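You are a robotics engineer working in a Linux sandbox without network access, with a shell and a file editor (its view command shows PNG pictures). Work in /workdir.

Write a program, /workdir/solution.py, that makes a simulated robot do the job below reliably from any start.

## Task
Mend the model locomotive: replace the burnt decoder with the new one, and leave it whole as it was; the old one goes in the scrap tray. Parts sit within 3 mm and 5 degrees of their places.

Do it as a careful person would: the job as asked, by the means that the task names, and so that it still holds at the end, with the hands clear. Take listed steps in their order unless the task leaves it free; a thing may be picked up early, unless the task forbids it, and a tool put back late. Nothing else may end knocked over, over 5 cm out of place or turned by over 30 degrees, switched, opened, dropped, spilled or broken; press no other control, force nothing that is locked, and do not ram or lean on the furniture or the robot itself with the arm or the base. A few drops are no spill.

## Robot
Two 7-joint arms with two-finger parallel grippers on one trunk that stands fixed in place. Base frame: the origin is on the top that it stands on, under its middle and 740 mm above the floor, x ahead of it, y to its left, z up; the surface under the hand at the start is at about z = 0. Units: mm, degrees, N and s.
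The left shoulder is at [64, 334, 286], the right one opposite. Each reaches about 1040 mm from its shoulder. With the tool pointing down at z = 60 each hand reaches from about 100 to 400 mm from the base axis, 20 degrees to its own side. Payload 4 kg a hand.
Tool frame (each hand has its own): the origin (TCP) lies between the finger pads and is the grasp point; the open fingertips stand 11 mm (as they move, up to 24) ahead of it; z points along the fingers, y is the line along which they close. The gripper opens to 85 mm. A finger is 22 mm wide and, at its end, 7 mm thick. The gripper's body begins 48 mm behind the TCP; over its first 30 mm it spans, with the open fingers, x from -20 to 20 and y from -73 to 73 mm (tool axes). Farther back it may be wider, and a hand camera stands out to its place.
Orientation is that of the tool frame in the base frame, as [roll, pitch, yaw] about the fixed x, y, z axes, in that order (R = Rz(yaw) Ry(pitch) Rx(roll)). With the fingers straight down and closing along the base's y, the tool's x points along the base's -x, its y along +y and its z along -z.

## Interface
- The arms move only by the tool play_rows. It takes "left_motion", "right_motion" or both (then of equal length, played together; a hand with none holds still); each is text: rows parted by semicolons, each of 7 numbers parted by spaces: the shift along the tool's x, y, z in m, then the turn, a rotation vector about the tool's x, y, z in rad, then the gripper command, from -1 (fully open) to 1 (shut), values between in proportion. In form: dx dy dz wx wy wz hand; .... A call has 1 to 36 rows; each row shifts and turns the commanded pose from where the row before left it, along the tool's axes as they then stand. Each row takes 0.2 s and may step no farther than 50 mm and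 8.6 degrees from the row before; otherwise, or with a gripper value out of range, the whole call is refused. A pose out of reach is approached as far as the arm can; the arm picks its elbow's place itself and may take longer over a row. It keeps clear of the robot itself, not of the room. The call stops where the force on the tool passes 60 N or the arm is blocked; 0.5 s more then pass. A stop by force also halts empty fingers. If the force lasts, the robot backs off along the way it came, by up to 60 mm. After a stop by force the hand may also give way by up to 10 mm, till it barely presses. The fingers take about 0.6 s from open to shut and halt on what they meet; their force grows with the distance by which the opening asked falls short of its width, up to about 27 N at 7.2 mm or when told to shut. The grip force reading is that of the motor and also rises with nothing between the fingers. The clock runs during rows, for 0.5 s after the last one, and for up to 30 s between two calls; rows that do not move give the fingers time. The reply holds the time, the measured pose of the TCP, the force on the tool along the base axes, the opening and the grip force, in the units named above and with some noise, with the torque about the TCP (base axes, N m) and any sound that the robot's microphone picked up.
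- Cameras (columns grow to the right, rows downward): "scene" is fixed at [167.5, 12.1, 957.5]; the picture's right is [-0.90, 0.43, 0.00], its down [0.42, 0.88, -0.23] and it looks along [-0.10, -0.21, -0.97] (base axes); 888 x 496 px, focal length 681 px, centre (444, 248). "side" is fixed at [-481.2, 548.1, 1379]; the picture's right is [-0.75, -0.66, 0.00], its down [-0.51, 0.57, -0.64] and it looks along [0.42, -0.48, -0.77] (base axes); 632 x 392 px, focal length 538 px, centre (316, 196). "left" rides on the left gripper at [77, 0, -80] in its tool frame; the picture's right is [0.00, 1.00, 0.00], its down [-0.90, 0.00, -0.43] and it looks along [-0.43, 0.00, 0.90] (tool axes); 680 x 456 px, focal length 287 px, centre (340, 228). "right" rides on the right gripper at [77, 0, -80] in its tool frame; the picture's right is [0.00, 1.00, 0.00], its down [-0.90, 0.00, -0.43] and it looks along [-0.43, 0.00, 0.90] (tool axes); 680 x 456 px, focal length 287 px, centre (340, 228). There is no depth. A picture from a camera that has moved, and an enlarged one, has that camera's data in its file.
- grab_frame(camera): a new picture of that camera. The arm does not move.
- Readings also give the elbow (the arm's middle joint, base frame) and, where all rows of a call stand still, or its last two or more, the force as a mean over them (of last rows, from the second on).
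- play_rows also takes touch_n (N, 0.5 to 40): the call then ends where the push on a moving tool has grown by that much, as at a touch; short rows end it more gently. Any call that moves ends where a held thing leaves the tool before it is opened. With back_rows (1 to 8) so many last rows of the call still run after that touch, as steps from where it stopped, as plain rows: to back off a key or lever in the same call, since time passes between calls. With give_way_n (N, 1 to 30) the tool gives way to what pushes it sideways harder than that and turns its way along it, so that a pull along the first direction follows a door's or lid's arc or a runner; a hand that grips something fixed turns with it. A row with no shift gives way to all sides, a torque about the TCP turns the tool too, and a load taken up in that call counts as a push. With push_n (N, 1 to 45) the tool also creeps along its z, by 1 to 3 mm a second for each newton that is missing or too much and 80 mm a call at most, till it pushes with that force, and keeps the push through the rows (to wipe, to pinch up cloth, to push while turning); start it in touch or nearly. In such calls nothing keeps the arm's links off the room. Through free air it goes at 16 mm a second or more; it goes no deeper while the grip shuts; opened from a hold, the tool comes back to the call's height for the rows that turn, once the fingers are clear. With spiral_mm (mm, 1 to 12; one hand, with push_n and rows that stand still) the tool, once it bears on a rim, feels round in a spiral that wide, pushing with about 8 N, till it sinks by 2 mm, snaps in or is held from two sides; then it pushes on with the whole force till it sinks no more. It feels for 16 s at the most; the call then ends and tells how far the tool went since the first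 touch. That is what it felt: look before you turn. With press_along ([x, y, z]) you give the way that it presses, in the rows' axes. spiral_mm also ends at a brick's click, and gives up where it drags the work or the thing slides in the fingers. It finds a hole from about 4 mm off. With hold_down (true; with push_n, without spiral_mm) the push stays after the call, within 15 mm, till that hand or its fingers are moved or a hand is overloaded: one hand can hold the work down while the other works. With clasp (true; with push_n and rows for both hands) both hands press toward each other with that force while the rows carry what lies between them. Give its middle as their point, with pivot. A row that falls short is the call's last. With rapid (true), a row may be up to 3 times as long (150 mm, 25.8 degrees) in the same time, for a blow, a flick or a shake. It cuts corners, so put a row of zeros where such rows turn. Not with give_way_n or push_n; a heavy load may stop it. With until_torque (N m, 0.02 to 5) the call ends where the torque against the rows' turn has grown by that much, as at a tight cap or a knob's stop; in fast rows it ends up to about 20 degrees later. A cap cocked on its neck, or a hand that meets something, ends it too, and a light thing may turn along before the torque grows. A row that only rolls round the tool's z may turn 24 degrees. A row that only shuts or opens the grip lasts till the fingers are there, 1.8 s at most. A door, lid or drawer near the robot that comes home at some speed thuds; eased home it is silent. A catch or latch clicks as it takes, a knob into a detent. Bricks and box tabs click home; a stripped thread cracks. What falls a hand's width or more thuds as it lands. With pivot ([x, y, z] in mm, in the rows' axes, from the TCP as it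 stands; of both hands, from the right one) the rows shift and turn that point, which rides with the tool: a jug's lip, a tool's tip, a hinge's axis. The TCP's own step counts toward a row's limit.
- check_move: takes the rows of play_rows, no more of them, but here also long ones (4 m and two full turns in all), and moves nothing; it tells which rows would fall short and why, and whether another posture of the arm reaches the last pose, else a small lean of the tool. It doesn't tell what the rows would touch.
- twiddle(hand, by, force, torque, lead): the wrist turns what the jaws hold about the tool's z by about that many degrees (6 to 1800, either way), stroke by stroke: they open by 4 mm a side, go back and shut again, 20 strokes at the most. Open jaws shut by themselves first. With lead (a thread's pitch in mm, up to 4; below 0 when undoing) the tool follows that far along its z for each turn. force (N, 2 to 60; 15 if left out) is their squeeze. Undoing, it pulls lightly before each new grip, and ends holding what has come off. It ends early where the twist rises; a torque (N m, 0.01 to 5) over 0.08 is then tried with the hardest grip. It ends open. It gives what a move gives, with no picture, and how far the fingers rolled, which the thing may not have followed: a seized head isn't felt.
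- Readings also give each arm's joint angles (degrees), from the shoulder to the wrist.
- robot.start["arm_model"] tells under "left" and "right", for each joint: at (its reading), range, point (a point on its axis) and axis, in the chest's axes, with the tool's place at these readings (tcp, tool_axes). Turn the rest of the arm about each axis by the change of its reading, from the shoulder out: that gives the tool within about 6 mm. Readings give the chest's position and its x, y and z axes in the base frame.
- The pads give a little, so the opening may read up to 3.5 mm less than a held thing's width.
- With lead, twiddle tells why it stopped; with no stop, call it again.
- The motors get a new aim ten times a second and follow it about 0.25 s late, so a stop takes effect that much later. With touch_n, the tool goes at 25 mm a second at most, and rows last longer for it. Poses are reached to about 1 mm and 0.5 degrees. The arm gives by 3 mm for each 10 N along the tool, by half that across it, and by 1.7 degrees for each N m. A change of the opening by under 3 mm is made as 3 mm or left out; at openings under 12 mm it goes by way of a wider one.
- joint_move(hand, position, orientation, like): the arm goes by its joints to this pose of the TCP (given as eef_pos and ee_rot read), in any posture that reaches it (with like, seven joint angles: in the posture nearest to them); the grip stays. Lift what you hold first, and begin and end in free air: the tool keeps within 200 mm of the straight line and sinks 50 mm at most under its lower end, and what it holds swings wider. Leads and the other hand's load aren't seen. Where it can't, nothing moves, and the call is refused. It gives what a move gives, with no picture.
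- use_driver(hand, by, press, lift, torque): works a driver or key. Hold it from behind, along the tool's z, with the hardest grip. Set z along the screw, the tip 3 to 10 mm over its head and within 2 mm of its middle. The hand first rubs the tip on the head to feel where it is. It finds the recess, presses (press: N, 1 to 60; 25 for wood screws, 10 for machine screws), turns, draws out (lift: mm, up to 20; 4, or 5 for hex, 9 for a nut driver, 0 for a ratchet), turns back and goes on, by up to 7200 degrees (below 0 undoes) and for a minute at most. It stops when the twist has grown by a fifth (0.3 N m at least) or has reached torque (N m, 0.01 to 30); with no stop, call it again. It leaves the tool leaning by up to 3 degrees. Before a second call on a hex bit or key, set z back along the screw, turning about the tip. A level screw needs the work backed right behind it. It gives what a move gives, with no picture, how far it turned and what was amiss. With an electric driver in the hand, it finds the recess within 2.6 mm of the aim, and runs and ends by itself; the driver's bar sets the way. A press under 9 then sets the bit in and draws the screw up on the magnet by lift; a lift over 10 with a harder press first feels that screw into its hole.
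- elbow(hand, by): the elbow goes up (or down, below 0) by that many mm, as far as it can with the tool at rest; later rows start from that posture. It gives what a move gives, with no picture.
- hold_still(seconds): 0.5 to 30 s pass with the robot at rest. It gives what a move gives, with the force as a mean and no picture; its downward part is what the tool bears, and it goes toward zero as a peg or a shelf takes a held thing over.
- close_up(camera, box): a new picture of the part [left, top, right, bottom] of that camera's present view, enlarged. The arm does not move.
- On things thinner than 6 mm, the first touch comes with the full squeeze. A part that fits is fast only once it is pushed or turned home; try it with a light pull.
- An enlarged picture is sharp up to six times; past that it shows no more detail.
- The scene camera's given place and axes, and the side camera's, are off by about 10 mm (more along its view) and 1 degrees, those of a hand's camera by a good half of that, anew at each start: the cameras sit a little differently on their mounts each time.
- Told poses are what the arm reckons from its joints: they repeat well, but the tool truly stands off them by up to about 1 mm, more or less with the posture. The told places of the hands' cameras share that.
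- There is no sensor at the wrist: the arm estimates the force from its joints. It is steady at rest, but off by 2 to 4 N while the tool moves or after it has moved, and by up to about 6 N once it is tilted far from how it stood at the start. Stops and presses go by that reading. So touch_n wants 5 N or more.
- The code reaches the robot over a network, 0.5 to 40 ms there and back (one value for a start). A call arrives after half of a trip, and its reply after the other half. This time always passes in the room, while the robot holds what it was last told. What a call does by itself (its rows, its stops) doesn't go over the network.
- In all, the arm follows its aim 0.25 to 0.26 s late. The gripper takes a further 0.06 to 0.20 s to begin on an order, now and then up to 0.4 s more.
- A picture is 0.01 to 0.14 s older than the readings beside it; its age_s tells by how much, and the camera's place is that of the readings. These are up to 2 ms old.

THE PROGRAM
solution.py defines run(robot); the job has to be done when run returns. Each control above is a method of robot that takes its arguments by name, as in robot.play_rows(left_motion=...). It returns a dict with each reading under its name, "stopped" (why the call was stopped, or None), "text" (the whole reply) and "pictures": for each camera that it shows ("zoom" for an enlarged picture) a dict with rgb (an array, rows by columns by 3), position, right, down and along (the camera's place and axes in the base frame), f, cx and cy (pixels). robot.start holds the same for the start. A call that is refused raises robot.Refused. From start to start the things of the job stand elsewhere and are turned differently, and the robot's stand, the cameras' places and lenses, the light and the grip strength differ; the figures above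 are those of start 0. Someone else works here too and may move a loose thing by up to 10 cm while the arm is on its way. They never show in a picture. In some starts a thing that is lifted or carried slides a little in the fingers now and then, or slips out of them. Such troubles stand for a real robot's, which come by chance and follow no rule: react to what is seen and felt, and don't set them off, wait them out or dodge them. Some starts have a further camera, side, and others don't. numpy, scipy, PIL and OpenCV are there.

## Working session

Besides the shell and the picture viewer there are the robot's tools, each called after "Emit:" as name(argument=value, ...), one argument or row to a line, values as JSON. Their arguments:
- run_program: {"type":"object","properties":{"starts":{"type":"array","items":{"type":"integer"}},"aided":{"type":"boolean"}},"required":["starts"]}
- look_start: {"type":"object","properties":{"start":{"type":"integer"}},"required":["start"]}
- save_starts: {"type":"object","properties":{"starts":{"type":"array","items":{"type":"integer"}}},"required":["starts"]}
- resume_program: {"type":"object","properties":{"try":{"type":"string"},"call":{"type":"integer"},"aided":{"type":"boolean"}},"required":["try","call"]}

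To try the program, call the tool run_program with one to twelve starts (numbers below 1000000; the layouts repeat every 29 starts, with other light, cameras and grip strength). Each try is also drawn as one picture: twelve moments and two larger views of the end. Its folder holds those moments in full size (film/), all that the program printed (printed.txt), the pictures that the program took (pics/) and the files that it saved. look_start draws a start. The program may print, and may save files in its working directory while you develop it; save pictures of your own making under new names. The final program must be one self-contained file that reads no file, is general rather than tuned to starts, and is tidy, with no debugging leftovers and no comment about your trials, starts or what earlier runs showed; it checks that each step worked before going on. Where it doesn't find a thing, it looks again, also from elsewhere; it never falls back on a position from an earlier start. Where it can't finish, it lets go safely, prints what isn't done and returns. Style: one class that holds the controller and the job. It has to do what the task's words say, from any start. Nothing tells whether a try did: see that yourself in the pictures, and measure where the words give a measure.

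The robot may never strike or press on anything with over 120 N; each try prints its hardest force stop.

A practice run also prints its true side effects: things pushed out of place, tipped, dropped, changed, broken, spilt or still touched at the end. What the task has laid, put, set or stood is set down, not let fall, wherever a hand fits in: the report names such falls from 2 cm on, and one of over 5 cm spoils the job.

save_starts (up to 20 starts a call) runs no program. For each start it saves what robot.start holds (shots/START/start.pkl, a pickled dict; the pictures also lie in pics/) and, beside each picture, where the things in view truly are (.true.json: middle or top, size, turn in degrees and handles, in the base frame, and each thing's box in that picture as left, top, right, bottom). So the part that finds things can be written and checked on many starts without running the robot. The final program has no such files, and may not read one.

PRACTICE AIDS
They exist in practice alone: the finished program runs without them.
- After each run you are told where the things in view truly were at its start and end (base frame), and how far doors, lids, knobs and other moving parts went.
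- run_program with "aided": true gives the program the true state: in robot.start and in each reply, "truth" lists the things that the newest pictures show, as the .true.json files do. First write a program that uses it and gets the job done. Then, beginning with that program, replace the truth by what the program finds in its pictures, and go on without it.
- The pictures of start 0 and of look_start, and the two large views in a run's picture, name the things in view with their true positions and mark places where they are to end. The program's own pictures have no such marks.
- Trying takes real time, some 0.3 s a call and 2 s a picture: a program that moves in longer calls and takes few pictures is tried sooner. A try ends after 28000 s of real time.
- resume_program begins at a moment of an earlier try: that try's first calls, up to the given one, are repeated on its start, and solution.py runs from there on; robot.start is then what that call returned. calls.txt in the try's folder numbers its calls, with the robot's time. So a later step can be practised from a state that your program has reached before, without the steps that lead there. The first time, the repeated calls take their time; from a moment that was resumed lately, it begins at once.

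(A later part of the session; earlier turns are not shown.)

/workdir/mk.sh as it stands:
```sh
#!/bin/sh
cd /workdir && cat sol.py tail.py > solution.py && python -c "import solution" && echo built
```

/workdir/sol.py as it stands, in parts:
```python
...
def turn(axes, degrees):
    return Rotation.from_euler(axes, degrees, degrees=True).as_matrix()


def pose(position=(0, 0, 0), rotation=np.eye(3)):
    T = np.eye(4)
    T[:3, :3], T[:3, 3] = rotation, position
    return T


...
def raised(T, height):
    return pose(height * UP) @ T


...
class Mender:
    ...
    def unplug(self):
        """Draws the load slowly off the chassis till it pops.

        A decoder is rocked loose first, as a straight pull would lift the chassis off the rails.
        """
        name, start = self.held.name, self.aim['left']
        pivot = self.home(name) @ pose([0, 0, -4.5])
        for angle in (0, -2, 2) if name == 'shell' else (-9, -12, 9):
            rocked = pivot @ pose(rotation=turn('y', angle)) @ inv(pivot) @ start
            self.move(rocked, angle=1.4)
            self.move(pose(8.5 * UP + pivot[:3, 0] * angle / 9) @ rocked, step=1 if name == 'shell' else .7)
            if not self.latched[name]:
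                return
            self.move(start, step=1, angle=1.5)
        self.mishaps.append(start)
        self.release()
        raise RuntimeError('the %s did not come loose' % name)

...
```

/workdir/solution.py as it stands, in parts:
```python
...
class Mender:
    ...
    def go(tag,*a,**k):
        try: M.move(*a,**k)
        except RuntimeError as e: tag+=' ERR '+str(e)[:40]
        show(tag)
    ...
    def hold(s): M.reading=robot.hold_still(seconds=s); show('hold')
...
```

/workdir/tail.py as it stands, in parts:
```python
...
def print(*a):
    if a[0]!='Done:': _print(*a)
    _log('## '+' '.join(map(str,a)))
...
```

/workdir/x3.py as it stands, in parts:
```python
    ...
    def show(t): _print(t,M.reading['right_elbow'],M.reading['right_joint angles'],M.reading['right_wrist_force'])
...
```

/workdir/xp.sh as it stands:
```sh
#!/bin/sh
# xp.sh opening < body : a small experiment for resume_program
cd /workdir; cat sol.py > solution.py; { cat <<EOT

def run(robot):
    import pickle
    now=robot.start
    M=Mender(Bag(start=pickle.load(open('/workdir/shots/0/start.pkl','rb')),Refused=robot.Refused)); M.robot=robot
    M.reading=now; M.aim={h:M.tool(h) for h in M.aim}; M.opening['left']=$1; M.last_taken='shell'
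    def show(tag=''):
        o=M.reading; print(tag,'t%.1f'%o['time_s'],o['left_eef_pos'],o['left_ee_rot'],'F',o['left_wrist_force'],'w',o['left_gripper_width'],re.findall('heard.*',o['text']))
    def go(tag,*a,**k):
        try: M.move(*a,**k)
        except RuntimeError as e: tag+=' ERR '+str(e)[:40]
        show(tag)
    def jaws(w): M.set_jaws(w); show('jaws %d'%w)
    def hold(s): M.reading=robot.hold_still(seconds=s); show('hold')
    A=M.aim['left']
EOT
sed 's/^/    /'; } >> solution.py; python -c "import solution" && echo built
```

Emit:
resume_program(
  try="031_start104",
  call=41,
)

```text
start 104: the program ran to its end; ended at 76 s after 10 calls; force stops 0; side effects: lc shell is still touched; picture: runs/032_start104/film.png
truly, at the start (base frame, mm): new decoder middle [257.0, -197.0, 10.0], turned -23.0 degrees; locomotive shell middle [180.0, -219.0, 79.0], turned -90.0 degrees; scrap top [68.0, -171.0, 4.0], turned -131.0 degrees; locomotive leaflet middle [400.0, -289.0, 133.0], turned -88.0 degrees; wiring chart middle [469.0, 295.0, 145.0], turned -90.0 degrees
truly, at the end (base frame, mm): new decoder middle [257.0, -197.0, 10.0], turned -23.0 degrees; locomotive shell middle [180.0, -220.0, 86.0], turned -90.0 degrees; scrap top [68.0, -171.0, 4.0], turned -131.0 degrees; locomotive chassis middle [180.0, -221.0, 52.0], turned -90.0 degrees; scrap tray middle [68.0, -171.0, 11.0], turned -131.0 degrees; antistatic pad middle [160.0, -55.0, 6.0], turned -90.0 degrees; locomotive leaflet middle [400.0, -289.0, 133.0], turned -88.0 degrees; blue plug middle [178.0, 80.0, 7.0], turned -90.0 degrees; blue lead middle [65.0, 109.0, 3.0]; blue plug middle [178.0, 138.0, 7.0], turned -90.0 degrees; yellow plug middle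 [176.0, 204.0, 7.0], turned -90.0 degrees
 t65.0 [179.8, -223.9, 77.7] [-179.7, 0.5, -90.2] F [1.1, 1.9, -1.4] w 38.0 ['heard: pop']
hold t66.5 [179.8, -223.9, 77.7] [-179.7, 0.5, -90.2] F [1.0, 1.8, -1.7] w 38.0 []
hold t69.0 [179.8, -223.9, 77.7] [-179.7, 0.5, -90.2] F [1.1, 1.7, -1.6] w 38.0 []
up1 t70.5 [179.8, -224.2, 77.8] [-179.7, 0.5, -90.2] F [0.2, 4.2, -1.1] w 38.0 ['heard: snap']
up2 t71.2 [179.9, -224.3, 77.8] [-179.7, 0.5, -90.2] F [0.7, 1.5, -5.2] w 38.0 []
up3 t72.0 [180.0, -224.5, 79.1] [-179.7, 0.5, -90.2] F [0.8, 2.1, -4.7] w 38.0 []
up4 t72.7 [180.0, -224.8, 80.0] [-179.7, 0.5, -90.2] F [0.6, 1.3, -7.1] w 38.0 []
up5 t73.4 [180.1, -224.5, 81.0] [-179.7, 0.5, -90.2] F [0.7, 0.8, -7.8] w 38.0 []
up6 t74.1 [180.0, -224.5, 82.1] [-179.7, 0.5, -90.2] F [0.4, 1.6, -8.4] w 38.0 []
up7 t74.8 [180.1, -224.4, 83.0] [-179.7, 0.5, -90.2] F [1.4, 1.7, -8.7] w 38.0 []
up8 t75.6 [180.2, -224.4, 84.0] [-179.7, 0.5, -90.2] F [1.2, 1.6, -8.8] w 38.0 []
```

```bash
cd /workdir; ./xp.sh 0 <<'E'
go('fast',raised(A,10),step=11)
go('still',raised(A,10),still=2)
E
```

```text
built
```

Emit:
resume_program(
  try="031_start104",
  call=41,
)

```text
start 104: the program ran to its end; ended at 67 s after 2 calls; force stops 0; side effects: lc shell is still touched; picture: runs/033_start104/film.png
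truly, at the start (base frame, mm): new decoder middle [257.0, -197.0, 10.0], turned -23.0 degrees; locomotive shell middle [180.0, -219.0, 79.0], turned -90.0 degrees; scrap top [68.0, -171.0, 4.0], turned -131.0 degrees; locomotive leaflet middle [400.0, -289.0, 133.0], turned -88.0 degrees; wiring chart middle [469.0, 295.0, 145.0], turned -90.0 degrees
truly, at the end (base frame, mm): new decoder middle [257.0, -197.0, 10.0], turned -23.0 degrees; locomotive shell middle [180.0, -220.0, 89.0], turned -90.0 degrees; scrap top [68.0, -171.0, 4.0], turned -131.0 degrees; locomotive chassis middle [180.0, -220.0, 46.0], turned -90.0 degrees; scrap tray middle [68.0, -171.0, 11.0], turned -131.0 degrees; antistatic pad middle [160.0, -55.0, 6.0], turned -90.0 degrees; locomotive leaflet middle [400.0, -289.0, 133.0], turned -88.0 degrees; blue plug middle [178.0, 80.0, 7.0], turned -90.0 degrees; blue lead middle [65.0, 109.0, 3.0]; blue plug middle [178.0, 138.0, 7.0], turned -90.0 degrees; yellow plug middle [176.0, 204.0, 7.0], turned -90.0 degrees
fast t65.7 [180.0, -223.9, 87.1] [-179.7, 0.6, -90.2] F [0.5, -0.5, -2.8] w 38.0 []
still t66.7 [180.0, -224.0, 87.5] [-179.7, 0.5, -90.2] F [0.4, -0.3, -2.8] w 38.0 []
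```

```bash
cd /workdir; ./xp.sh 0 <<'E'
home=pose([180.5,-220.6,51],turn('z',-90.2))
def about(p,ax,a,lift=0):
    P=home@pose(p); return raised(P@pose(rotation=turn(ax,a))@inv(P)@A,lift)
go('down',raised(A,-1.5),step=1)
for tag,p,ax,a in [('yaw',[0,0,0],'z',3),('yaw',[0,0,0],'z',-3),('roll',[0,-28,0],'x',4),('roll',[0,28,0],'x',-4),('pitch',[65,0,0],'y',4),('pitch',[-65,0,0],'y',-4),('pitch0',[0,0,0],'y',4),('pitch0',[0,0,0],'y',-4)]:
    go('%s %d'%(tag,a),about(p,ax,a),angle=.7,step=1); print('   tq',M.reading['left_torque'])
    go('back',A,angle=1,step=1)
E
```

```text
built
```

Emit:
resume_program(
  try="031_start104",
  call=43,
)

```text
start 104: the program ran to its end; ended at 96 s after 17 calls; force stops 0; side effects: lc shell is still touched; picture: runs/034_start104/film.png
truly, at the start (base frame, mm): new decoder middle [257.0, -197.0, 10.0], turned -23.0 degrees; locomotive shell middle [180.0, -219.0, 79.0], turned -90.0 degrees; scrap top [68.0, -171.0, 4.0], turned -131.0 degrees; locomotive leaflet middle [400.0, -289.0, 133.0], turned -88.0 degrees; wiring chart middle [469.0, 295.0, 145.0], turned -90.0 degrees
truly, at the end (base frame, mm): new decoder middle [257.0, -197.0, 10.0], turned -23.0 degrees; locomotive shell middle [180.0, -222.0, 80.0], turned -90.0 degrees; scrap top [68.0, -171.0, 4.0], turned -131.0 degrees; locomotive chassis middle [180.0, -222.0, 47.0], turned -90.0 degrees; scrap tray middle [68.0, -171.0, 11.0], turned -131.0 degrees; antistatic pad middle [160.0, -55.0, 6.0], turned -90.0 degrees; locomotive leaflet middle [400.0, -289.0, 133.0], turned -88.0 degrees; blue plug middle [178.0, 80.0, 7.0], turned -90.0 degrees; blue lead middle [65.0, 109.0, 3.0]; blue plug middle [178.0, 138.0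, 7.0], turned -90.0 degrees; yellow plug middle [176.0, 204.0, 7.0], turned -90.0 degrees
down t70.6 [180.0, -225.0, 88.6] [-179.6, 0.4, -90.2] F [-1.6, 7.1, 16.1] w 38.0 []
yaw 3 t72.1 [179.8, -225.4, 88.6] [-179.6, 0.3, -89.0] F [-0.1, 5.6, 12.5] w 38.0 []
   tq [-0.05, 0.19, -0.4]
back t73.4 [180.0, -225.8, 88.5] [-179.6, 0.3, -89.8] F [0.6, 3.6, 13.2] w 38.0 []
yaw -3 t74.9 [179.8, -226.2, 88.4] [-179.8, 0.2, -91.5] F [-0.9, 2.8, 10.7] w 38.0 []
   tq [0.19, 0.07, 1.05]
back t76.2 [180.0, -226.3, 88.4] [-179.8, 0.2, -90.8] F [-0.5, 2.9, 10.3] w 38.0 []
roll 4 t78.0 [176.5, -226.2, 89.3] [-176.8, 0.2, -90.6] F [-0.9, 2.0, 11.3] w 38.0 []
   tq [0.3, 0.5, 0.11]
back t79.5 [179.9, -226.2, 88.5] [-179.7, 0.2, -90.6] F [0.0, 3.5, 11.3] w 38.0 []
roll -4 t81.2 [184.2, -226.1, 89.4] [176.6, 0.2, -90.6] F [0.3, 3.0, 9.3] w 38.0 []
   tq [0.01, -0.42, 0.01]
back t82.7 [180.1, -226.3, 88.5] [-179.8, 0.2, -90.6] F [-1.6, 3.1, 11.5] w 38.0 []
pitch 4 t84.5 [180.0, -229.0, 89.4] [-179.8, 3.2, -90.4] F [0.4, 2.5, 6.1] w 38.0 []
   tq [-0.67, 0.01, -0.04]
back t86.0 [180.0, -226.4, 88.3] [-179.8, 0.8, -90.5] F [0.1, 2.4, 11.2] w 38.0 []
pitch -4 t87.7 [180.0, -223.1, 89.4] [-179.8, -3.1, -90.5] F [1.9, -1.1, 3.9] w 38.0 []
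   tq [0.47, 0.18, 0.25]
back t89.5 [180.2, -226.4, 88.2] [-179.9, -0.5, -90.4] F [-0.4, 6.9, 12.4] w 38.0 []
pitch0 4 t91.2 [180.0, -228.9, 88.7] [-179.8, 2.9, -90.4] F [0.9, 3.8, 13.1] w 38.0 []
   tq [-0.35, 0.25, 0.14]
back t92.8 [179.9, -226.5, 87.8] [-179.8, 0.8, -90.4] F [0.2, 3.3, 10.7] w 38.0 []
pitch0 -4 t94.5 [180.3, -225.6, 87.3] [-179.8, -3.3, -90.4] F [0.4, -0.5, 10.0] w 38.0 []
   tq [0.36, 0.16, 0.01]
back t96.0 [180.1, -227.6, 87.9] [-179.8, -1.0, -90.4] F [0.9, 2.3, 10.8] w 38.0 []
```

```bash
cd /workdir; ./xp.sh 0 <<'E'
show()
go('step 2.5',raised(A,10),step=2.6)
E
```

```text
built
```

Emit:
resume_program(
  try="031_start104",
  call=41,
)

```text
start 104: the program ran to its end; ended at 66 s after 1 calls; force stops 0; side effects: lc shell is still touched; picture: runs/035_start104/film.png
truly, at the start (base frame, mm): new decoder middle [257.0, -197.0, 10.0], turned -23.0 degrees; locomotive shell middle [180.0, -219.0, 79.0], turned -90.0 degrees; scrap top [68.0, -171.0, 4.0], turned -131.0 degrees; locomotive leaflet middle [400.0, -289.0, 133.0], turned -88.0 degrees; wiring chart middle [469.0, 295.0, 145.0], turned -90.0 degrees
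truly, at the end (base frame, mm): new decoder middle [257.0, -197.0, 10.0], turned -23.0 degrees; locomotive shell middle [180.0, -220.0, 89.0], turned -90.0 degrees; scrap top [68.0, -171.0, 4.0], turned -131.0 degrees; locomotive chassis middle [180.0, -220.0, 46.0], turned -90.0 degrees; scrap tray middle [68.0, -171.0, 11.0], turned -131.0 degrees; antistatic pad middle [160.0, -55.0, 6.0], turned -90.0 degrees; locomotive leaflet middle [400.0, -289.0, 133.0], turned -88.0 degrees; blue plug middle [178.0, 80.0, 7.0], turned -90.0 degrees; blue lead middle [65.0, 109.0, 3.0]; blue plug middle [178.0, 138.0, 7.0], turned -90.0 degrees; yellow plug middle [176.0, 204.0, 7.0], turned -90.0 degrees
 t65.0 [179.8, -223.9, 77.7] [-179.7, 0.5, -90.2] F [1.1, 1.9, -1.4] w 38.0 ['heard: pop']
step 2.5 t66.3 [180.1, -224.3, 87.5] [-179.7, 0.5, -90.2] F [0.1, 0.8, -2.2] w 38.0 []
```

```bash
cd /workdir; ./xp.sh 0 <<'E'
show()
for k in range(1,7):
    go('down%.1f'%(k*.7),raised(A,-.7*k))
    if M.latched['shell'] and 'snap' in M.reading['text']: break
E
```

```text
built
```

Emit:
resume_program(
  try="030_start10",
  call=40,
)

```text
start 10: the program ran to its end; ended at 66 s after 6 calls; force stops 0; side effects: lc shell is still touched; picture: runs/036_start10/film.png
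truly, at the start (base frame, mm): new decoder middle [47.0, -76.0, 10.0], turned -96.0 degrees; locomotive shell middle [180.0, -220.0, 79.0], turned -90.0 degrees; scrap top [90.0, -154.0, 4.0], turned -171.0 degrees; locomotive leaflet middle [373.0, -280.0, 133.0], turned -88.0 degrees; wiring chart middle [469.0, 295.0, 145.0], turned -90.0 degrees
truly, at the end (base frame, mm): new decoder middle [47.0, -76.0, 10.0], turned -96.0 degrees; locomotive shell middle [181.0, -220.0, 79.0], turned -90.0 degrees; scrap top [90.0, -154.0, 4.0], turned -171.0 degrees; locomotive chassis middle [180.0, -220.0, 46.0], turned -90.0 degrees; scrap tray middle [90.0, -154.0, 11.0], turned -171.0 degrees; antistatic pad middle [160.0, -55.0, 6.0], turned -90.0 degrees; locomotive leaflet middle [373.0, -280.0, 133.0], turned -88.0 degrees; blue plug middle [179.0, 80.0, 7.0], turned -90.0 degrees; blue lead middle [65.0, 109.0, 3.0]; blue plug middle [179.0, 138.0, 7.0], turned -90.0 degrees; yellow plug middle [176.0, 204.0, 7.0], turned -90.0 degrees
 t61.9 [180.3, -222.9, 77.5] [179.9, 0.0, -90.3] F [-0.4, 0.0, -0.4] w 38.1 ['heard: pop']
down0.7 t62.6 [180.3, -222.9, 77.5] [179.9, 0.0, -90.3] F [-0.3, 0.4, 1.9] w 38.1 []
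down1.4 t63.3 [180.3, -222.9, 77.5] [179.9, 0.0, -90.3] F [-0.7, 1.4, 4.2] w 38.1 []
down2.1 t64.0 [180.3, -222.9, 77.5] [179.9, 0.0, -90.3] F [-0.7, 1.0, 3.4] w 38.1 []
down2.8 t64.7 [180.3, -222.9, 77.5] [179.9, 0.0, -90.3] F [-0.9, 1.6, 5.3] w 38.1 []
down3.5 t65.4 [180.3, -222.9, 77.5] [179.9, 0.0, -90.3] F [-0.8, 2.4, 7.1] w 38.1 []
down4.2 t66.1 [180.3, -222.9, 77.5] [179.9, 0.0, -90.3] F [-0.9, 2.8, 7.4] w 38.1 []
```

```bash
cd /workdir; python - <<'E'
s=open('sol.py').read()
def rep(a,b):
    global s
    assert s.count(a)==1,(s.count(a),a)
    s=s.replace(a,b)
rep('''        """Draws the load slowly off the chassis till it pops.

        A decoder is rocked loose first, as a straight pull would lift the chassis off the rails.
        """''','''        """Draws the load off the chassis till it pops.

        The shell goes up in one stroke, so that its clips don't catch again. A decoder is rocked loose and drawn out
        slowly, as a straight pull would lift the chassis off the rails.
        """''')
rep("for angle in (0, -2, 2) if name == 'shell' else (-9, -12, 9):","for angle in [0] if name == 'shell' else [-9, -12, 9]:")
rep("step=1 if name == 'shell' else .7)","step=9 if name == 'shell' else .7)")
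open('sol.py','w').write(s)
E
./mk.sh; for f in runs/02[6-9]*/log.txt runs/03[01]*/log.txt; do echo $(grep -o "heard: [a-z, ]*" $f | sed 's/heard: //' | tr '\n' ' '); done | sort | uniq -c
```

```text
built
      1 pop pop
      1 pop pop snap
     36 pop pop snap snap
      1 pop pop snap thud snap
      1 pop snap
      1 snap snap
```

Emit:
run_program(
  starts=[104,108,109,110,111,112,113,114],
  aided=true,
)

```text
start 104: the program ran to its end; ended at 274 s after 209 calls; force stops 0; side effects: none; picture: runs/037_start104/film.png
truly, at the start (base frame, mm): new decoder middle [257.0, -197.0, 10.0], turned -23.0 degrees; locomotive shell middle [180.0, -219.0, 79.0], turned -90.0 degrees; scrap top [68.0, -171.0, 4.0], turned -131.0 degrees; locomotive leaflet middle [400.0, -289.0, 133.0], turned -88.0 degrees; wiring chart middle [469.0, 295.0, 145.0], turned -90.0 degrees
truly, at the end (base frame, mm): new decoder middle [180.0, -238.0, 64.0], turned -90.0 degrees; locomotive shell middle [180.0, -218.0, 79.0], turned -90.0 degrees; burnt decoder middle [68.0, -171.0, 14.0], turned 169.0 degrees; scrap top [68.0, -171.0, 4.0], turned -131.0 degrees; locomotive chassis middle [180.0, -219.0, 46.0], turned -90.0 degrees; scrap tray middle [68.0, -171.0, 11.0], turned -131.0 degrees; locomotive leaflet middle [400.0, -289.0, 133.0], turned -88.0 degrees; antistatic pad middle [160.0, -55.0, 6.0], turned -90.0 degrees; blue plug middle [178.0, 80.0, 7.0], turned -90.0 degrees; blue lead middle [65.0, 109.0, 3.0]; blue plug middle [178.0, 138.0, 7.0], turned -90.0 degrees
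calls 209 checks 61 pics 45 sim 274 real 450 cpu 69

start 108: the program ran to its end; ended at 271 s after 188 calls; force stops 0; side effects: none; picture: runs/037_start108/film.png
truly, at the start (base frame, mm): new decoder middle [236.0, -132.0, 10.0], turned 66.0 degrees; locomotive shell middle [180.0, -220.0, 79.0], turned -90.0 degrees; scrap top [65.0, -125.0, 4.0], turned 98.0 degrees; locomotive leaflet middle [407.0, -174.0, 133.0], turned -86.0 degrees; locomotive chassis middle [180.0, -220.0, 46.0], turned -90.0 degrees; wiring chart middle [469.0, 295.0, 145.0], turned -90.0 degrees
truly, at the end (base frame, mm): new decoder middle [180.0, -240.0, 64.0], turned -90.0 degrees; locomotive shell middle [180.0, -220.0, 79.0], turned -91.0 degrees; burnt decoder middle [66.0, -126.0, 14.0], turned -81.0 degrees; scrap top [65.0, -125.0, 4.0], turned 98.0 degrees; locomotive chassis middle [180.0, -220.0, 46.0], turned -90.0 degrees; scrap tray middle [65.0, -125.0, 11.0], turned 98.0 degrees; locomotive leaflet middle [407.0, -174.0, 133.0], turned -86.0 degrees; antistatic pad middle [160.0, -55.0, 6.0], turned -90.0 degrees; blue plug middle [179.0, 80.0, 7.0], turned -90.0 degrees; blue lead middle [65.0, 109.0, 3.0]; blue plug middle [179.0, 138.0, 7.0], turned -90.0 degrees
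calls 188 checks 53 pics 42 sim 271 real 460 cpu 76

start 109: the program ran to its end; ended at 510 s after 363 calls; force stops 0; side effects: none; picture: runs/037_start109/film.png
truly, at the start (base frame, mm): new decoder middle [258.0, -261.0, 10.0], turned -153.0 degrees; locomotive shell middle [180.0, -219.0, 79.0], turned -90.0 degrees; scrap top [63.0, -139.0, 4.0], turned 158.0 degrees; locomotive leaflet middle [415.0, -233.0, 133.0], turned -95.0 degrees; locomotive chassis middle [180.0, -220.0, 46.0], turned -90.0 degrees; antistatic pad middle [160.0, -55.0, 6.0], turned -90.0 degrees; wiring chart middle [469.0, 295.0, 145.0], turned -90.0 degrees; blue plug middle [178.0, 80.0, 7.0], turned -90.0 degrees
truly, at the end (base frame, mm): new decoder middle [180.0, -239.0, 64.0], turned -89.0 degrees; locomotive shell middle [180.0, -218.0, 79.0], turned -89.0 degrees; burnt decoder middle [64.0, -139.0, 14.0], turned -82.0 degrees; scrap top [63.0, -139.0, 4.0], turned 158.0 degrees; locomotive chassis middle [180.0, -219.0, 46.0], turned -89.0 degrees; scrap tray middle [63.0, -139.0, 11.0], turned 158.0 degrees; locomotive leaflet middle [415.0, -233.0, 133.0], turned -95.0 degrees; antistatic pad middle [160.0, -55.0, 6.0], turned -90.0 degrees; blue plug middle [178.0, 80.0, 7.0], turned -90.0 degrees; blue lead middle [65.0, 109.0, 3.0]; blue plug middle [178.0, 138.0, 7.0], turned -90.0 degrees
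Setback: stopped in row 6 (left hand): the held thing left the tool; the commanded pose is now the measured one
Setback: the shell has slid in the fingers
calls 363 checks 113 pics 76 sim 510 real 839 cpu 148

start 110: the program ran to its end; ended at 249 s after 189 calls; force stops 0; side effects: none; picture: runs/037_start110/film.png
truly, at the start (base frame, mm): new decoder middle [226.0, -75.0, 10.0], turned -133.0 degrees; locomotive shell middle [180.0, -220.0, 79.0], turned -90.0 degrees; scrap top [74.0, -160.0, 4.0], turned -180.0 degrees; locomotive leaflet middle [386.0, -172.0, 133.0], turned -89.0 degrees; locomotive chassis middle [180.0, -220.0, 46.0], turned -90.0 degrees
truly, at the end (base frame, mm): new decoder middle [180.0, -240.0, 64.0], turned -90.0 degrees; locomotive shell middle [180.0, -220.0, 79.0], turned -90.0 degrees; burnt decoder middle [76.0, -160.0, 14.0], turned -60.0 degrees; scrap top [74.0, -160.0, 4.0], turned -180.0 degrees; locomotive chassis middle [180.0, -220.0, 46.0], turned -90.0 degrees; scrap tray middle [74.0, -160.0, 11.0], turned -180.0 degrees; locomotive leaflet middle [386.0, -172.0, 133.0], turned -89.0 degrees; antistatic pad middle [160.0, -55.0, 6.0], turned -90.0 degrees; blue plug middle [179.0, 80.0, 7.0], turned -90.0 degrees; blue lead middle [65.0, 109.0, 3.0]; blue plug middle [179.0, 138.0, 7.0], turned -90.0 degrees
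calls 189 checks 53 pics 41 sim 249 real 412 cpu 60

start 111: the program ran to its end; ended at 259 s after 185 calls; force stops 0; side effects: none; picture: runs/037_start111/film.png
truly, at the start (base frame, mm): new decoder middle [86.0, -48.0, 10.0], turned -37.0 degrees; locomotive shell middle [180.0, -220.0, 79.0], turned -90.0 degrees; scrap top [67.0, -150.0, 4.0], turned 176.0 degrees; locomotive leaflet middle [343.0, -166.0, 133.0], turned -89.0 degrees; locomotive chassis middle [180.0, -220.0, 46.0], turned -90.0 degrees; wiring chart middle [469.0, 295.0, 145.0], turned -90.0 degrees
truly, at the end (base frame, mm): locomotive shell middle [180.0, -219.0, 79.0], turned -90.0 degrees; burnt decoder middle [68.0, -150.0, 14.0], turned -63.0 degrees; scrap top [67.0, -150.0, 4.0], turned 176.0 degrees; locomotive chassis middle [180.0, -220.0, 46.0], turned -90.0 degrees; locomotive leaflet middle [343.0, -166.0, 133.0], turned -89.0 degrees; scrap tray middle [67.0, -150.0, 11.0], turned 176.0 degrees; antistatic pad middle [160.0, -55.0, 6.0], turned -90.0 degrees; blue plug middle [179.0, 80.0, 7.0], turned -90.0 degrees; blue lead middle [65.0, 109.0, 3.0]; blue plug middle [179.0, 138.0, 7.0], turned -90.0 degrees
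calls 185 checks 53 pics 41 sim 259 real 463 cpu 58

start 112: the program ran to its end; ended at 260 s after 195 calls; force stops 0; side effects: none; picture: runs/037_start112/film.png
truly, at the start (base frame, mm): new decoder middle [250.0, -215.0, 10.0], turned -155.0 degrees; locomotive shell middle [180.0, -220.0, 79.0], turned -90.0 degrees; scrap top [93.0, -227.0, 4.0], turned -3.0 degrees; locomotive leaflet middle [398.0, -195.0, 133.0], turned -92.0 degrees; locomotive chassis middle [180.0, -220.0, 46.0], turned -90.0 degrees; scrap tray middle [93.0, -227.0, 11.0], turned -3.0 degrees; wiring chart middle [469.0, 295.0, 145.0], turned -90.0 degrees; antistatic pad middle [160.0, -55.0, 6.0], turned -90.0 degrees
truly, at the end (base frame, mm): locomotive shell middle [179.0, -221.0, 79.0], turned -90.0 degrees; burnt decoder middle [94.0, -227.0, 14.0], turned 26.0 degrees; scrap top [93.0, -227.0, 4.0], turned -3.0 degrees; locomotive chassis middle [179.0, -221.0, 46.0], turned -90.0 degrees; scrap tray middle [93.0, -227.0, 11.0], turned -3.0 degrees; locomotive leaflet middle [398.0, -195.0, 133.0], turned -92.0 degrees; antistatic pad middle [160.0, -55.0, 6.0], turned -90.0 degrees; blue plug middle [179.0, 80.0, 7.0], turned -90.0 degrees; blue lead middle [65.0, 109.0, 3.0]; blue plug middle [179.0, 138.0, 7.0], turned -90.0 degrees
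calls 195 checks 54 pics 42 sim 260 real 430 cpu 61

start 113: the program ran to its end; ended at 312 s after 234 calls; force stops 0; side effects: none; picture: runs/037_start113/film.png
truly, at the start (base frame, mm): new decoder middle [260.0, -33.0, 10.0], turned -150.0 degrees; locomotive shell middle [180.0, -220.0, 79.0], turned -90.0 degrees; scrap top [83.0, -209.0, 4.0], turned -54.0 degrees; locomotive leaflet middle [386.0, -294.0, 133.0], turned -95.0 degrees; wiring chart middle [469.0, 295.0, 145.0], turned -90.0 degrees
truly, at the end (base frame, mm): new decoder middle [179.0, -239.0, 64.0], turned -90.0 degrees; locomotive shell middle [179.0, -219.0, 79.0], turned -90.0 degrees; burnt decoder middle [83.0, -211.0, 14.0], turned 36.0 degrees; scrap top [83.0, -209.0, 4.0], turned -54.0 degrees; locomotive chassis middle [179.0, -219.0, 46.0], turned -90.0 degrees; scrap tray middle [83.0, -209.0, 11.0], turned -54.0 degrees; locomotive leaflet middle [386.0, -294.0, 133.0], turned -95.0 degrees; antistatic pad middle [160.0, -55.0, 6.0], turned -90.0 degrees; blue plug middle [179.0, 80.0, 7.0], turned -90.0 degrees; blue lead middle [65.0, 109.0, 3.0]; blue plug middle [179.0, 138.0, 7.0], turned -90.0 degrees
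Setback: the new decoder is not where it was
calls 234 checks 72 pics 53 sim 312 real 527 cpu 74

start 114: the program ran to its end; ended at 224 s after 192 calls; force stops 0; side effects: none; picture: runs/037_start114/film.png
truly, at the start (base frame, mm): new decoder middle [214.0, -71.0, 10.0], turned -116.0 degrees; locomotive shell middle [180.0, -220.0, 79.0], turned -90.0 degrees; scrap top [80.0, -220.0, 4.0], turned 159.0 degrees; locomotive leaflet middle [390.0, -240.0, 133.0], turned -84.0 degrees; locomotive chassis middle [180.0, -220.0, 46.0], turned -90.0 degrees; scrap tray middle [80.0, -220.0, 11.0], turned 159.0 degrees; antistatic pad middle [160.0, -55.0, 6.0], turned -90.0 degrees
truly, at the end (base frame, mm): new decoder middle [214.0, -71.0, 10.0], turned -116.0 degrees; locomotive shell middle [176.0, -221.0, 79.0], turned -90.0 degrees; scrap top [80.0, -220.0, 4.0], turned 159.0 degrees; locomotive chassis middle [181.0, -221.0, 46.0], turned -90.0 degrees; scrap tray middle [80.0, -220.0, 11.0], turned 159.0 degrees; antistatic pad middle [160.0, -55.0, 6.0], turned -90.0 degrees; locomotive leaflet middle [390.0, -240.0, 133.0], turned -84.0 degrees; blue plug middle [179.0, 80.0, 7.0], turned -90.0 degrees; blue lead middle [65.0, 109.0, 3.0]; blue plug middle [179.0, 138.0, 7.0], turned -90.0 degrees; yellow plug middle [176.0, 204.0, 7.0], turned -90.0 degrees
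Setback: the shell did not come loose
Setback: the shell did not come loose
Setback: the shell did not come loose
Setback: the shell did not come loose
Setback: the arm fell short of its aim
Setback: the arm fell short of its aim
Setback: the arm fell short of its aim
Setback: the arm fell short of its aim
Not done: taking the shell off; putting the burnt decoder in the scrap tray; plugging the new decoder in; putting the shell back on
calls 192 checks 58 pics 30 sim 224 real 342 cpu 39
```

```bash
cd /workdir; grep -v "check " runs/037_start114/log.txt | sed -n 24,62p | cut -c1-150; for f in runs/037*/log.txt; do grep -m1 -B1 -A1 "heard: pop" $f | cut -c1-100 | sed 's/ \[-\?1[0-9.]* [-0-9.]* -[0-9.]*\] F/ F/'; echo; done
```

```text
## pick shell w38 tool [181 -223 77 -179 0 -90]
 32   t51 p1 [180.4 -229.0 197.4] [179.9 0.1 -0.5] F[-0.9 1.5 1.7] w50.5  
 34   t55 p14 [180.9 -224.1 137.6] [-179.7 0.1 -90.3] F[0.6 1.6 1.2] w50.5  
E9 track shell [181.0 -220.9 51.4 0.2 -0.2 -90.0] v[8] share 0.96 truth [180.0, -220.0, 79.0] y-90.0 t0
 36   t56 p2 [180.9 -224.1 137.7] [-179.7 0.1 -90.2] F[0.6 1.6 1.2] w50.5  
 37   t57 p2 [179.8 -224.6 138.7] [-179.7 0.1 -90.2] F[0.7 1.1 1.1] w50.5  
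 38   t58 p2 [180.3 -223.7 138.4] [-179.7 0.1 -90.2] F[0.8 0.5 0.6] w50.5  
 39   t61 p17 [180.1 -223.5 77.5] [-179.7 0.1 -90.2] F[0.3 -0.1 1.6] w50.5 T7 
E10 track shell [181.1 -220.8 51.2 0.2 0.1 -90.3] v[9] share 0.92 truth [180.0, -220.0, 79.0] y-90.0 t0
 41   t62 p2 [180.5 -224.4 76.7] [-179.7 0.1 -90.2] F[0.4 0.1 1.3] w50.5  
 42   t63 p2 [181.8 -224.2 77.8] [-179.7 0.1 -90.2] F[0.3 0.1 0.9] w50.5  
 43   t64 p2 [180.3 -224.8 77.5] [-179.7 0.1 -90.3] F[0.3 0.1 0.7] w50.5  
 44   t65 p2 [181.0 -223.4 77.6] [-179.7 0.1 -90.2] F[-0.2 0.1 0.4] w50.5  
 45   t67 p1 [180.7 -223.1 77.0] [-179.9 0.1 -90.3] F[-2.6 0.9 0.8] w38.1  heard: pop
 46   t68 p1 [181.7 -223.3 83.4] [-179.7 0.1 -90.2] F[-1.1 0.8 -6.2] w38.1  heard: snap
 47   t70 p9 [180.6 -223.8 78.7] [-179.7 0.1 -90.2] F[-1.4 1.0 1.1] w38.1  
 48   t71 p1 [181.1 -223.4 77.5] [-179.7 0.1 -90.2] F[-0.8 0.3 -0.7] w45.1  
 49   t74 p7 [180.9 -223.7 122.8] [-179.7 0.1 -90.2] F[1.5 1.8 -0.4] w44.8 T40 
## Setback: the shell did not come loose
 50   t75 h1 [180.9 -223.7 122.6] [-179.7 0.1 -90.2] F[1.5 1.7 -0.4] w44.8  
 51   t76 p1 [180.9 -223.7 122.6] [-179.7 0.1 -90.2] F[1.5 1.8 -0.4] w54.0  
 54   t77 p5 [181.3 -229.5 199.9] [179.8 -0.2 -90.2] F[1.0 1.6 1.0] w54.0  
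 58   t81 p14 [180.8 -229.7 199.7] [179.8 0.2 -0.6] F[0.7 1.0 2.6] w54.0  
E11 search shell [180.6 -220.9 52.1 3.5 -0.0 -90.0] v[10, 11] like 0.91 cpu 2 truth [178.0, -220.0, 80.0] y-90.0 t3
## pick shell w38 tool [179 -224 78 -176 -0 -90]
 61   t85 p1 [180.8 -229.7 199.8] [179.8 0.2 -0.6] F[0.7 1.0 2.5] w50.0  
 63   t88 p14 [175.1 -223.9 138.6] [-176.6 -0.1 -90.2] F[0.8 0.2 2.3] w50.0  
E12 track shell [180.3 -221.3 52.3 3.2 -0.2 -90.0] v[12] share 0.95 truth [178.0, -220.0, 80.0] y-90.0 t3
 65   t89 p2 [175.0 -223.9 138.6] [-177.1 -0.3 -90.1] F[0.7 0.8 2.1] w50.0  
 66   t93 p17 [178.2 -223.8 77.9] [-177.1 -0.3 -90.1] F[0.7 1.1 0.6] w50.0 T7 
E13 track shell [180.5 -221.4 52.1 3.1 0.2 -90.3] v[13] share 0.92 truth [178.0, -220.0, 80.0] y-90.0 t3
 68   t94 p2 [178.4 -224.0 78.1] [-177.3 0.2 -90.6] F[0.9 1.2 0.4] w50.0  
 69   t95 p2 [178.6 -225.0 77.9] [-177.3 0.2 -90.6] F[0.6 1.2 0.1] w50.0  
 70   t96 p1 [178.2 -225.1 78.3] [-177.3 0.2 -90.6] F[-1.0 0.9 1.1] w38.1  
 71   t97 p1 [179.6 -223.3 84.1] [-177.3 0.3 -90.6] F[1.3 1.1 -7.7] w38.1  
 72   t99 p9 [178.8 -224.9 78.8] [-177.3 0.1 -90.6] F[-0.3 -0.5 -6.6] w38.1  
 73   t100 p1 [178.3 -225.4 79.3] [-177.0 0.2 -90.6] F[-0.2 -0.4 -0.7] w44.8  
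 74   t103 p7 [177.1 -225.3 123.6] [-177.0 0.2 -90.6] F[1.1 0.2 -0.2] w44.8 T40 
## Setback: the shell did not come loose
 40   t62 p1 [179.7 -224.0 77.8] F[1.3 0.5 -1.9] w38.0  
 41   t63 p1 [179.7 -224.3 85.5] F[0.3 1.3 -2.4] w38.0  heard: pop
 42   t65 p8 [180.5 -224.1 141.3] F[0.8 0.8 -1.3] w38.0  

 40   t63 p2 [180.7 -224.0 76.9] F[0.6 -0.6 -0.2] w50.5  
 41   t64 p1 [180.8 -224.2 77.0] F[0.4 0.3 -0.6] w38.1  heard: pop
 42   t65 p1 [180.5 -223.9 85.0] F[-0.6 0.4 -2.0] w38.1  

 43   t65 p1 [180.7 -222.6 77.8] F[-2.5 0.8 -0.5] w38.1  
 44   t66 p1 [181.4 -222.1 85.5] F[-0.3 -0.6 -1.6] w38.1  heard: pop
 45   t68 p8 [180.8 -222.8 141.2] F[-0.4 0.4 -1.1] w38.1  

 40   t63 p1 [180.0 -222.1 77.4] F[-0.8 -1.1 -0.9] w38.1  
 41   t64 p1 [179.7 -221.3 85.4] F[-0.4 -0.9 -0.5] w38.1  heard: pop
 42   t66 p8 [179.3 -222.1 141.3] F[-0.8 -0.1 -0.3] w38.1  

 40   t61 p1 [180.0 -222.6 78.0] F[-0.4 2.5 0.8] w38.0  
 41   t62 p1 [180.8 -222.4 85.6] F[-0.8 2.0 -1.3] w38.0  heard: pop
 42   t64 p8 [180.4 -222.9 141.3] F[-1.0 2.2 -1.6] w38.0  

 40   t62 p2 [179.8 -224.8 77.2] F[1.8 -0.8 1.3] w50.4  
 41   t63 p1 [179.4 -224.6 77.1] F[1.7 -0.9 0.6] w38.1  heard: pop
 42   t64 p1 [179.0 -224.1 85.2] F[0.7 -0.7 -3.1] w38.1  

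 41   t61 p1 [180.5 -222.3 77.1] F[-0.2 2.7 0.0] w38.1  
 42   t62 p1 [180.3 -222.4 84.9] F[-1.4 0.6 -1.1] w38.1  heard: pop
 43   t64 p8 [180.7 -222.1 140.8] F[-2.2 2.0 -1.1] w38.1  

 44   t65 p2 [181.0 -223.4 77.6] F[-0.2 0.1 0.4] w50.5  
 45   t67 p1 [180.7 -223.1 77.0] F[-2.6 0.9 0.8] w38.1  heard: pop
 46   t68 p1 [181.7 -223.3 83.4] F[-1.1 0.8 -6.2] w38.1  heard: snap
```

```bash
cd /workdir; ./xp.sh 0 <<'E'
show()
for k in range(1,12):
    go('up%.1f'%(k*.4),raised(A,.4*k))
    if 'pop' in M.reading['text']: break
hold(1)
for j in range(1,12):
    go('down%.1f'%((k-j)*.4),raised(A,.4*(k-j)))
    if 'snap' in M.reading['text']: break
E
```

```text
built
```

Emit:
resume_program(
  try="037_start104",
  call=40,
)

```text
start 104: the program ran to its end; ended at 75 s after 14 calls; force stops 0; side effects: lc shell is still touched; picture: runs/038_start104/film.png
truly, at the start (base frame, mm): new decoder middle [257.0, -197.0, 10.0], turned -23.0 degrees; locomotive shell middle [180.0, -219.0, 79.0], turned -90.0 degrees; scrap top [68.0, -171.0, 4.0], turned -131.0 degrees; locomotive leaflet middle [400.0, -289.0, 133.0], turned -88.0 degrees; wiring chart middle [469.0, 295.0, 145.0], turned -90.0 degrees
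truly, at the end (base frame, mm): new decoder middle [257.0, -197.0, 10.0], turned -23.0 degrees; locomotive shell middle [180.0, -220.0, 80.0], turned -90.0 degrees; scrap top [68.0, -171.0, 4.0], turned -131.0 degrees; locomotive chassis middle [180.0, -220.0, 46.0], turned -90.0 degrees; scrap tray middle [68.0, -171.0, 11.0], turned -131.0 degrees; antistatic pad middle [160.0, -55.0, 6.0], turned -90.0 degrees; locomotive leaflet middle [400.0, -289.0, 133.0], turned -88.0 degrees; blue plug middle [178.0, 80.0, 7.0], turned -90.0 degrees; blue lead middle [65.0, 109.0, 3.0]; blue plug middle [178.0, 138.0, 7.0], turned -90.0 degrees; yellow plug middle [176.0, 204.0, 7.0], turned -90.0 degrees
 t62.5 [179.8, -224.1, 77.8] [-179.8, 0.3, -90.1] F [1.3, 0.5, -1.9] w 38.0 []
up0.4 t63.2 [179.8, -224.1, 77.8] [-179.8, 0.3, -90.1] F [1.3, 0.6, -1.8] w 38.0 []
up0.8 t64.7 [179.8, -224.0, 77.8] [-179.8, 0.3, -90.1] F [1.5, -0.3, -5.3] w 38.0 ['heard: pop']
hold t66.2 [180.0, -224.0, 79.4] [-179.8, 0.3, -90.1] F [0.7, 0.7, -1.9] w 38.0 []
down0.4 t67.6 [180.3, -224.1, 78.9] [-179.9, 0.3, -90.1] F [-0.5, 0.5, 1.6] w 38.0 []
down0.0 t68.4 [180.3, -224.1, 78.8] [-179.8, 0.3, -90.1] F [-0.2, 1.3, 3.3] w 38.0 []
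down-0.4 t69.1 [180.3, -224.2, 78.8] [-179.8, 0.3, -90.1] F [-0.2, 1.2, 3.2] w 38.0 []
down-0.8 t69.8 [180.3, -224.2, 78.8] [-179.8, 0.3, -90.1] F [-0.3, 1.0, 3.2] w 38.0 []
down-1.2 t70.5 [180.3, -224.2, 78.8] [-179.8, 0.3, -90.1] F [-0.4, 1.8, 5.0] w 38.0 []
down-1.6 t71.2 [180.3, -224.3, 78.8] [-179.8, 0.3, -90.1] F [-0.3, 1.6, 4.8] w 38.0 []
down-2.0 t72.0 [180.3, -224.3, 78.8] [-179.8, 0.3, -90.1] F [-0.4, 1.6, 4.9] w 38.0 []
down-2.4 t72.7 [180.3, -224.4, 78.8] [-179.8, 0.3, -90.1] F [-0.5, 2.3, 6.7] w 38.0 []
down-2.8 t73.4 [180.3, -224.4, 78.8] [-179.8, 0.3, -90.1] F [-0.4, 2.5, 6.6] w 38.0 []
down-3.2 t74.1 [180.2, -224.4, 78.8] [-179.8, 0.3, -90.1] F [-0.1, 1.4, 7.7] w 38.0 []
down-3.6 t74.8 [180.2, -224.3, 78.8] [-179.8, 0.3, -90.1] F [-0.2, 1.2, 7.6] w 38.0 []
```

```bash
cd /workdir; ./xp.sh 50 <<'E'
show()
M.opening['left']=0
go('rise',raised(A,15),step=2.6)
hold(.5)
E
```

```text
built
```

Emit:
resume_program(
  try="037_start114",
  call=44,
)

```text
start 114: the program ran to its end; ended at 68 s after 2 calls; force stops 0; side effects: lc shell is still touched; picture: runs/039_start114/film.png
truly, at the start (base frame, mm): new decoder middle [214.0, -71.0, 10.0], turned -116.0 degrees; locomotive shell middle [180.0, -220.0, 79.0], turned -90.0 degrees; scrap top [80.0, -220.0, 4.0], turned 159.0 degrees; locomotive leaflet middle [390.0, -240.0, 133.0], turned -84.0 degrees; locomotive chassis middle [180.0, -220.0, 46.0], turned -90.0 degrees; scrap tray middle [80.0, -220.0, 11.0], turned 159.0 degrees; antistatic pad middle [160.0, -55.0, 6.0], turned -90.0 degrees
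truly, at the end (base frame, mm): new decoder middle [214.0, -71.0, 10.0], turned -116.0 degrees; locomotive shell middle [181.0, -219.0, 93.0], turned -90.0 degrees; locomotive chassis middle [180.0, -220.0, 46.0], turned -90.0 degrees; scrap tray middle [80.0, -220.0, 11.0], turned 159.0 degrees; antistatic pad middle [160.0, -55.0, 6.0], turned -90.0 degrees; locomotive leaflet middle [390.0, -240.0, 133.0], turned -84.0 degrees; blue plug middle [179.0, 80.0, 7.0], turned -90.0 degrees; blue lead middle [65.0, 109.0, 3.0]; blue plug middle [179.0, 138.0, 7.0], turned -90.0 degrees; yellow plug middle [176.0, 204.0, 7.0], turned -90.0 degrees
 t65.2 [180.8, -223.4, 77.7] [-179.7, 0.1, -90.2] F [-0.2, 0.1, 0.4] w 50.5 []
rise t66.9 [181.2, -223.1, 92.5] [-179.8, 0.1, -90.3] F [-0.6, 1.6, 0.5] w 38.1 ['heard: pop']
hold t67.9 [181.1, -222.9, 91.9] [-179.8, 0.2, -90.3] F [-0.6, 1.6, 0.4] w 38.1 []
```

Emit:
resume_program(
  try="031_start104",
  call=40,
)

```text
start 104: the program ran to its end; ended at 66 s after 2 calls; force stops 0; side effects: lc shell is still touched; picture: runs/040_start104/film.png
truly, at the start (base frame, mm): new decoder middle [257.0, -197.0, 10.0], turned -23.0 degrees; locomotive shell middle [180.0, -219.0, 79.0], turned -90.0 degrees; scrap top [68.0, -171.0, 4.0], turned -131.0 degrees; locomotive leaflet middle [400.0, -289.0, 133.0], turned -88.0 degrees; wiring chart middle [469.0, 295.0, 145.0], turned -90.0 degrees
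truly, at the end (base frame, mm): new decoder middle [257.0, -197.0, 10.0], turned -23.0 degrees; locomotive shell middle [181.0, -219.0, 90.0], turned -90.0 degrees; scrap top [68.0, -171.0, 4.0], turned -131.0 degrees; locomotive chassis middle [180.0, -219.0, 46.0], turned -90.0 degrees; scrap tray middle [68.0, -171.0, 11.0], turned -131.0 degrees; antistatic pad middle [160.0, -55.0, 6.0], turned -90.0 degrees; locomotive leaflet middle [400.0, -289.0, 133.0], turned -88.0 degrees; blue plug middle [178.0, 80.0, 7.0], turned -90.0 degrees; blue lead middle [65.0, 109.0, 3.0]; blue plug middle [178.0, 138.0, 7.0], turned -90.0 degrees; yellow plug middle [176.0, 204.0, 7.0], turned -90.0 degrees
 t63.4 [179.7, -223.9, 77.7] [-179.7, 0.5, -90.2] F [0.7, 1.8, -1.9] w 50.5 []
rise t65.1 [180.5, -224.1, 92.2] [-180.0, 0.3, -90.2] F [0.5, 0.7, -2.0] w 38.0 ['heard: pop']
hold t66.1 [180.5, -224.0, 92.0] [-180.0, 0.4, -90.2] F [0.6, 0.7, -2.0] w 38.0 []
```

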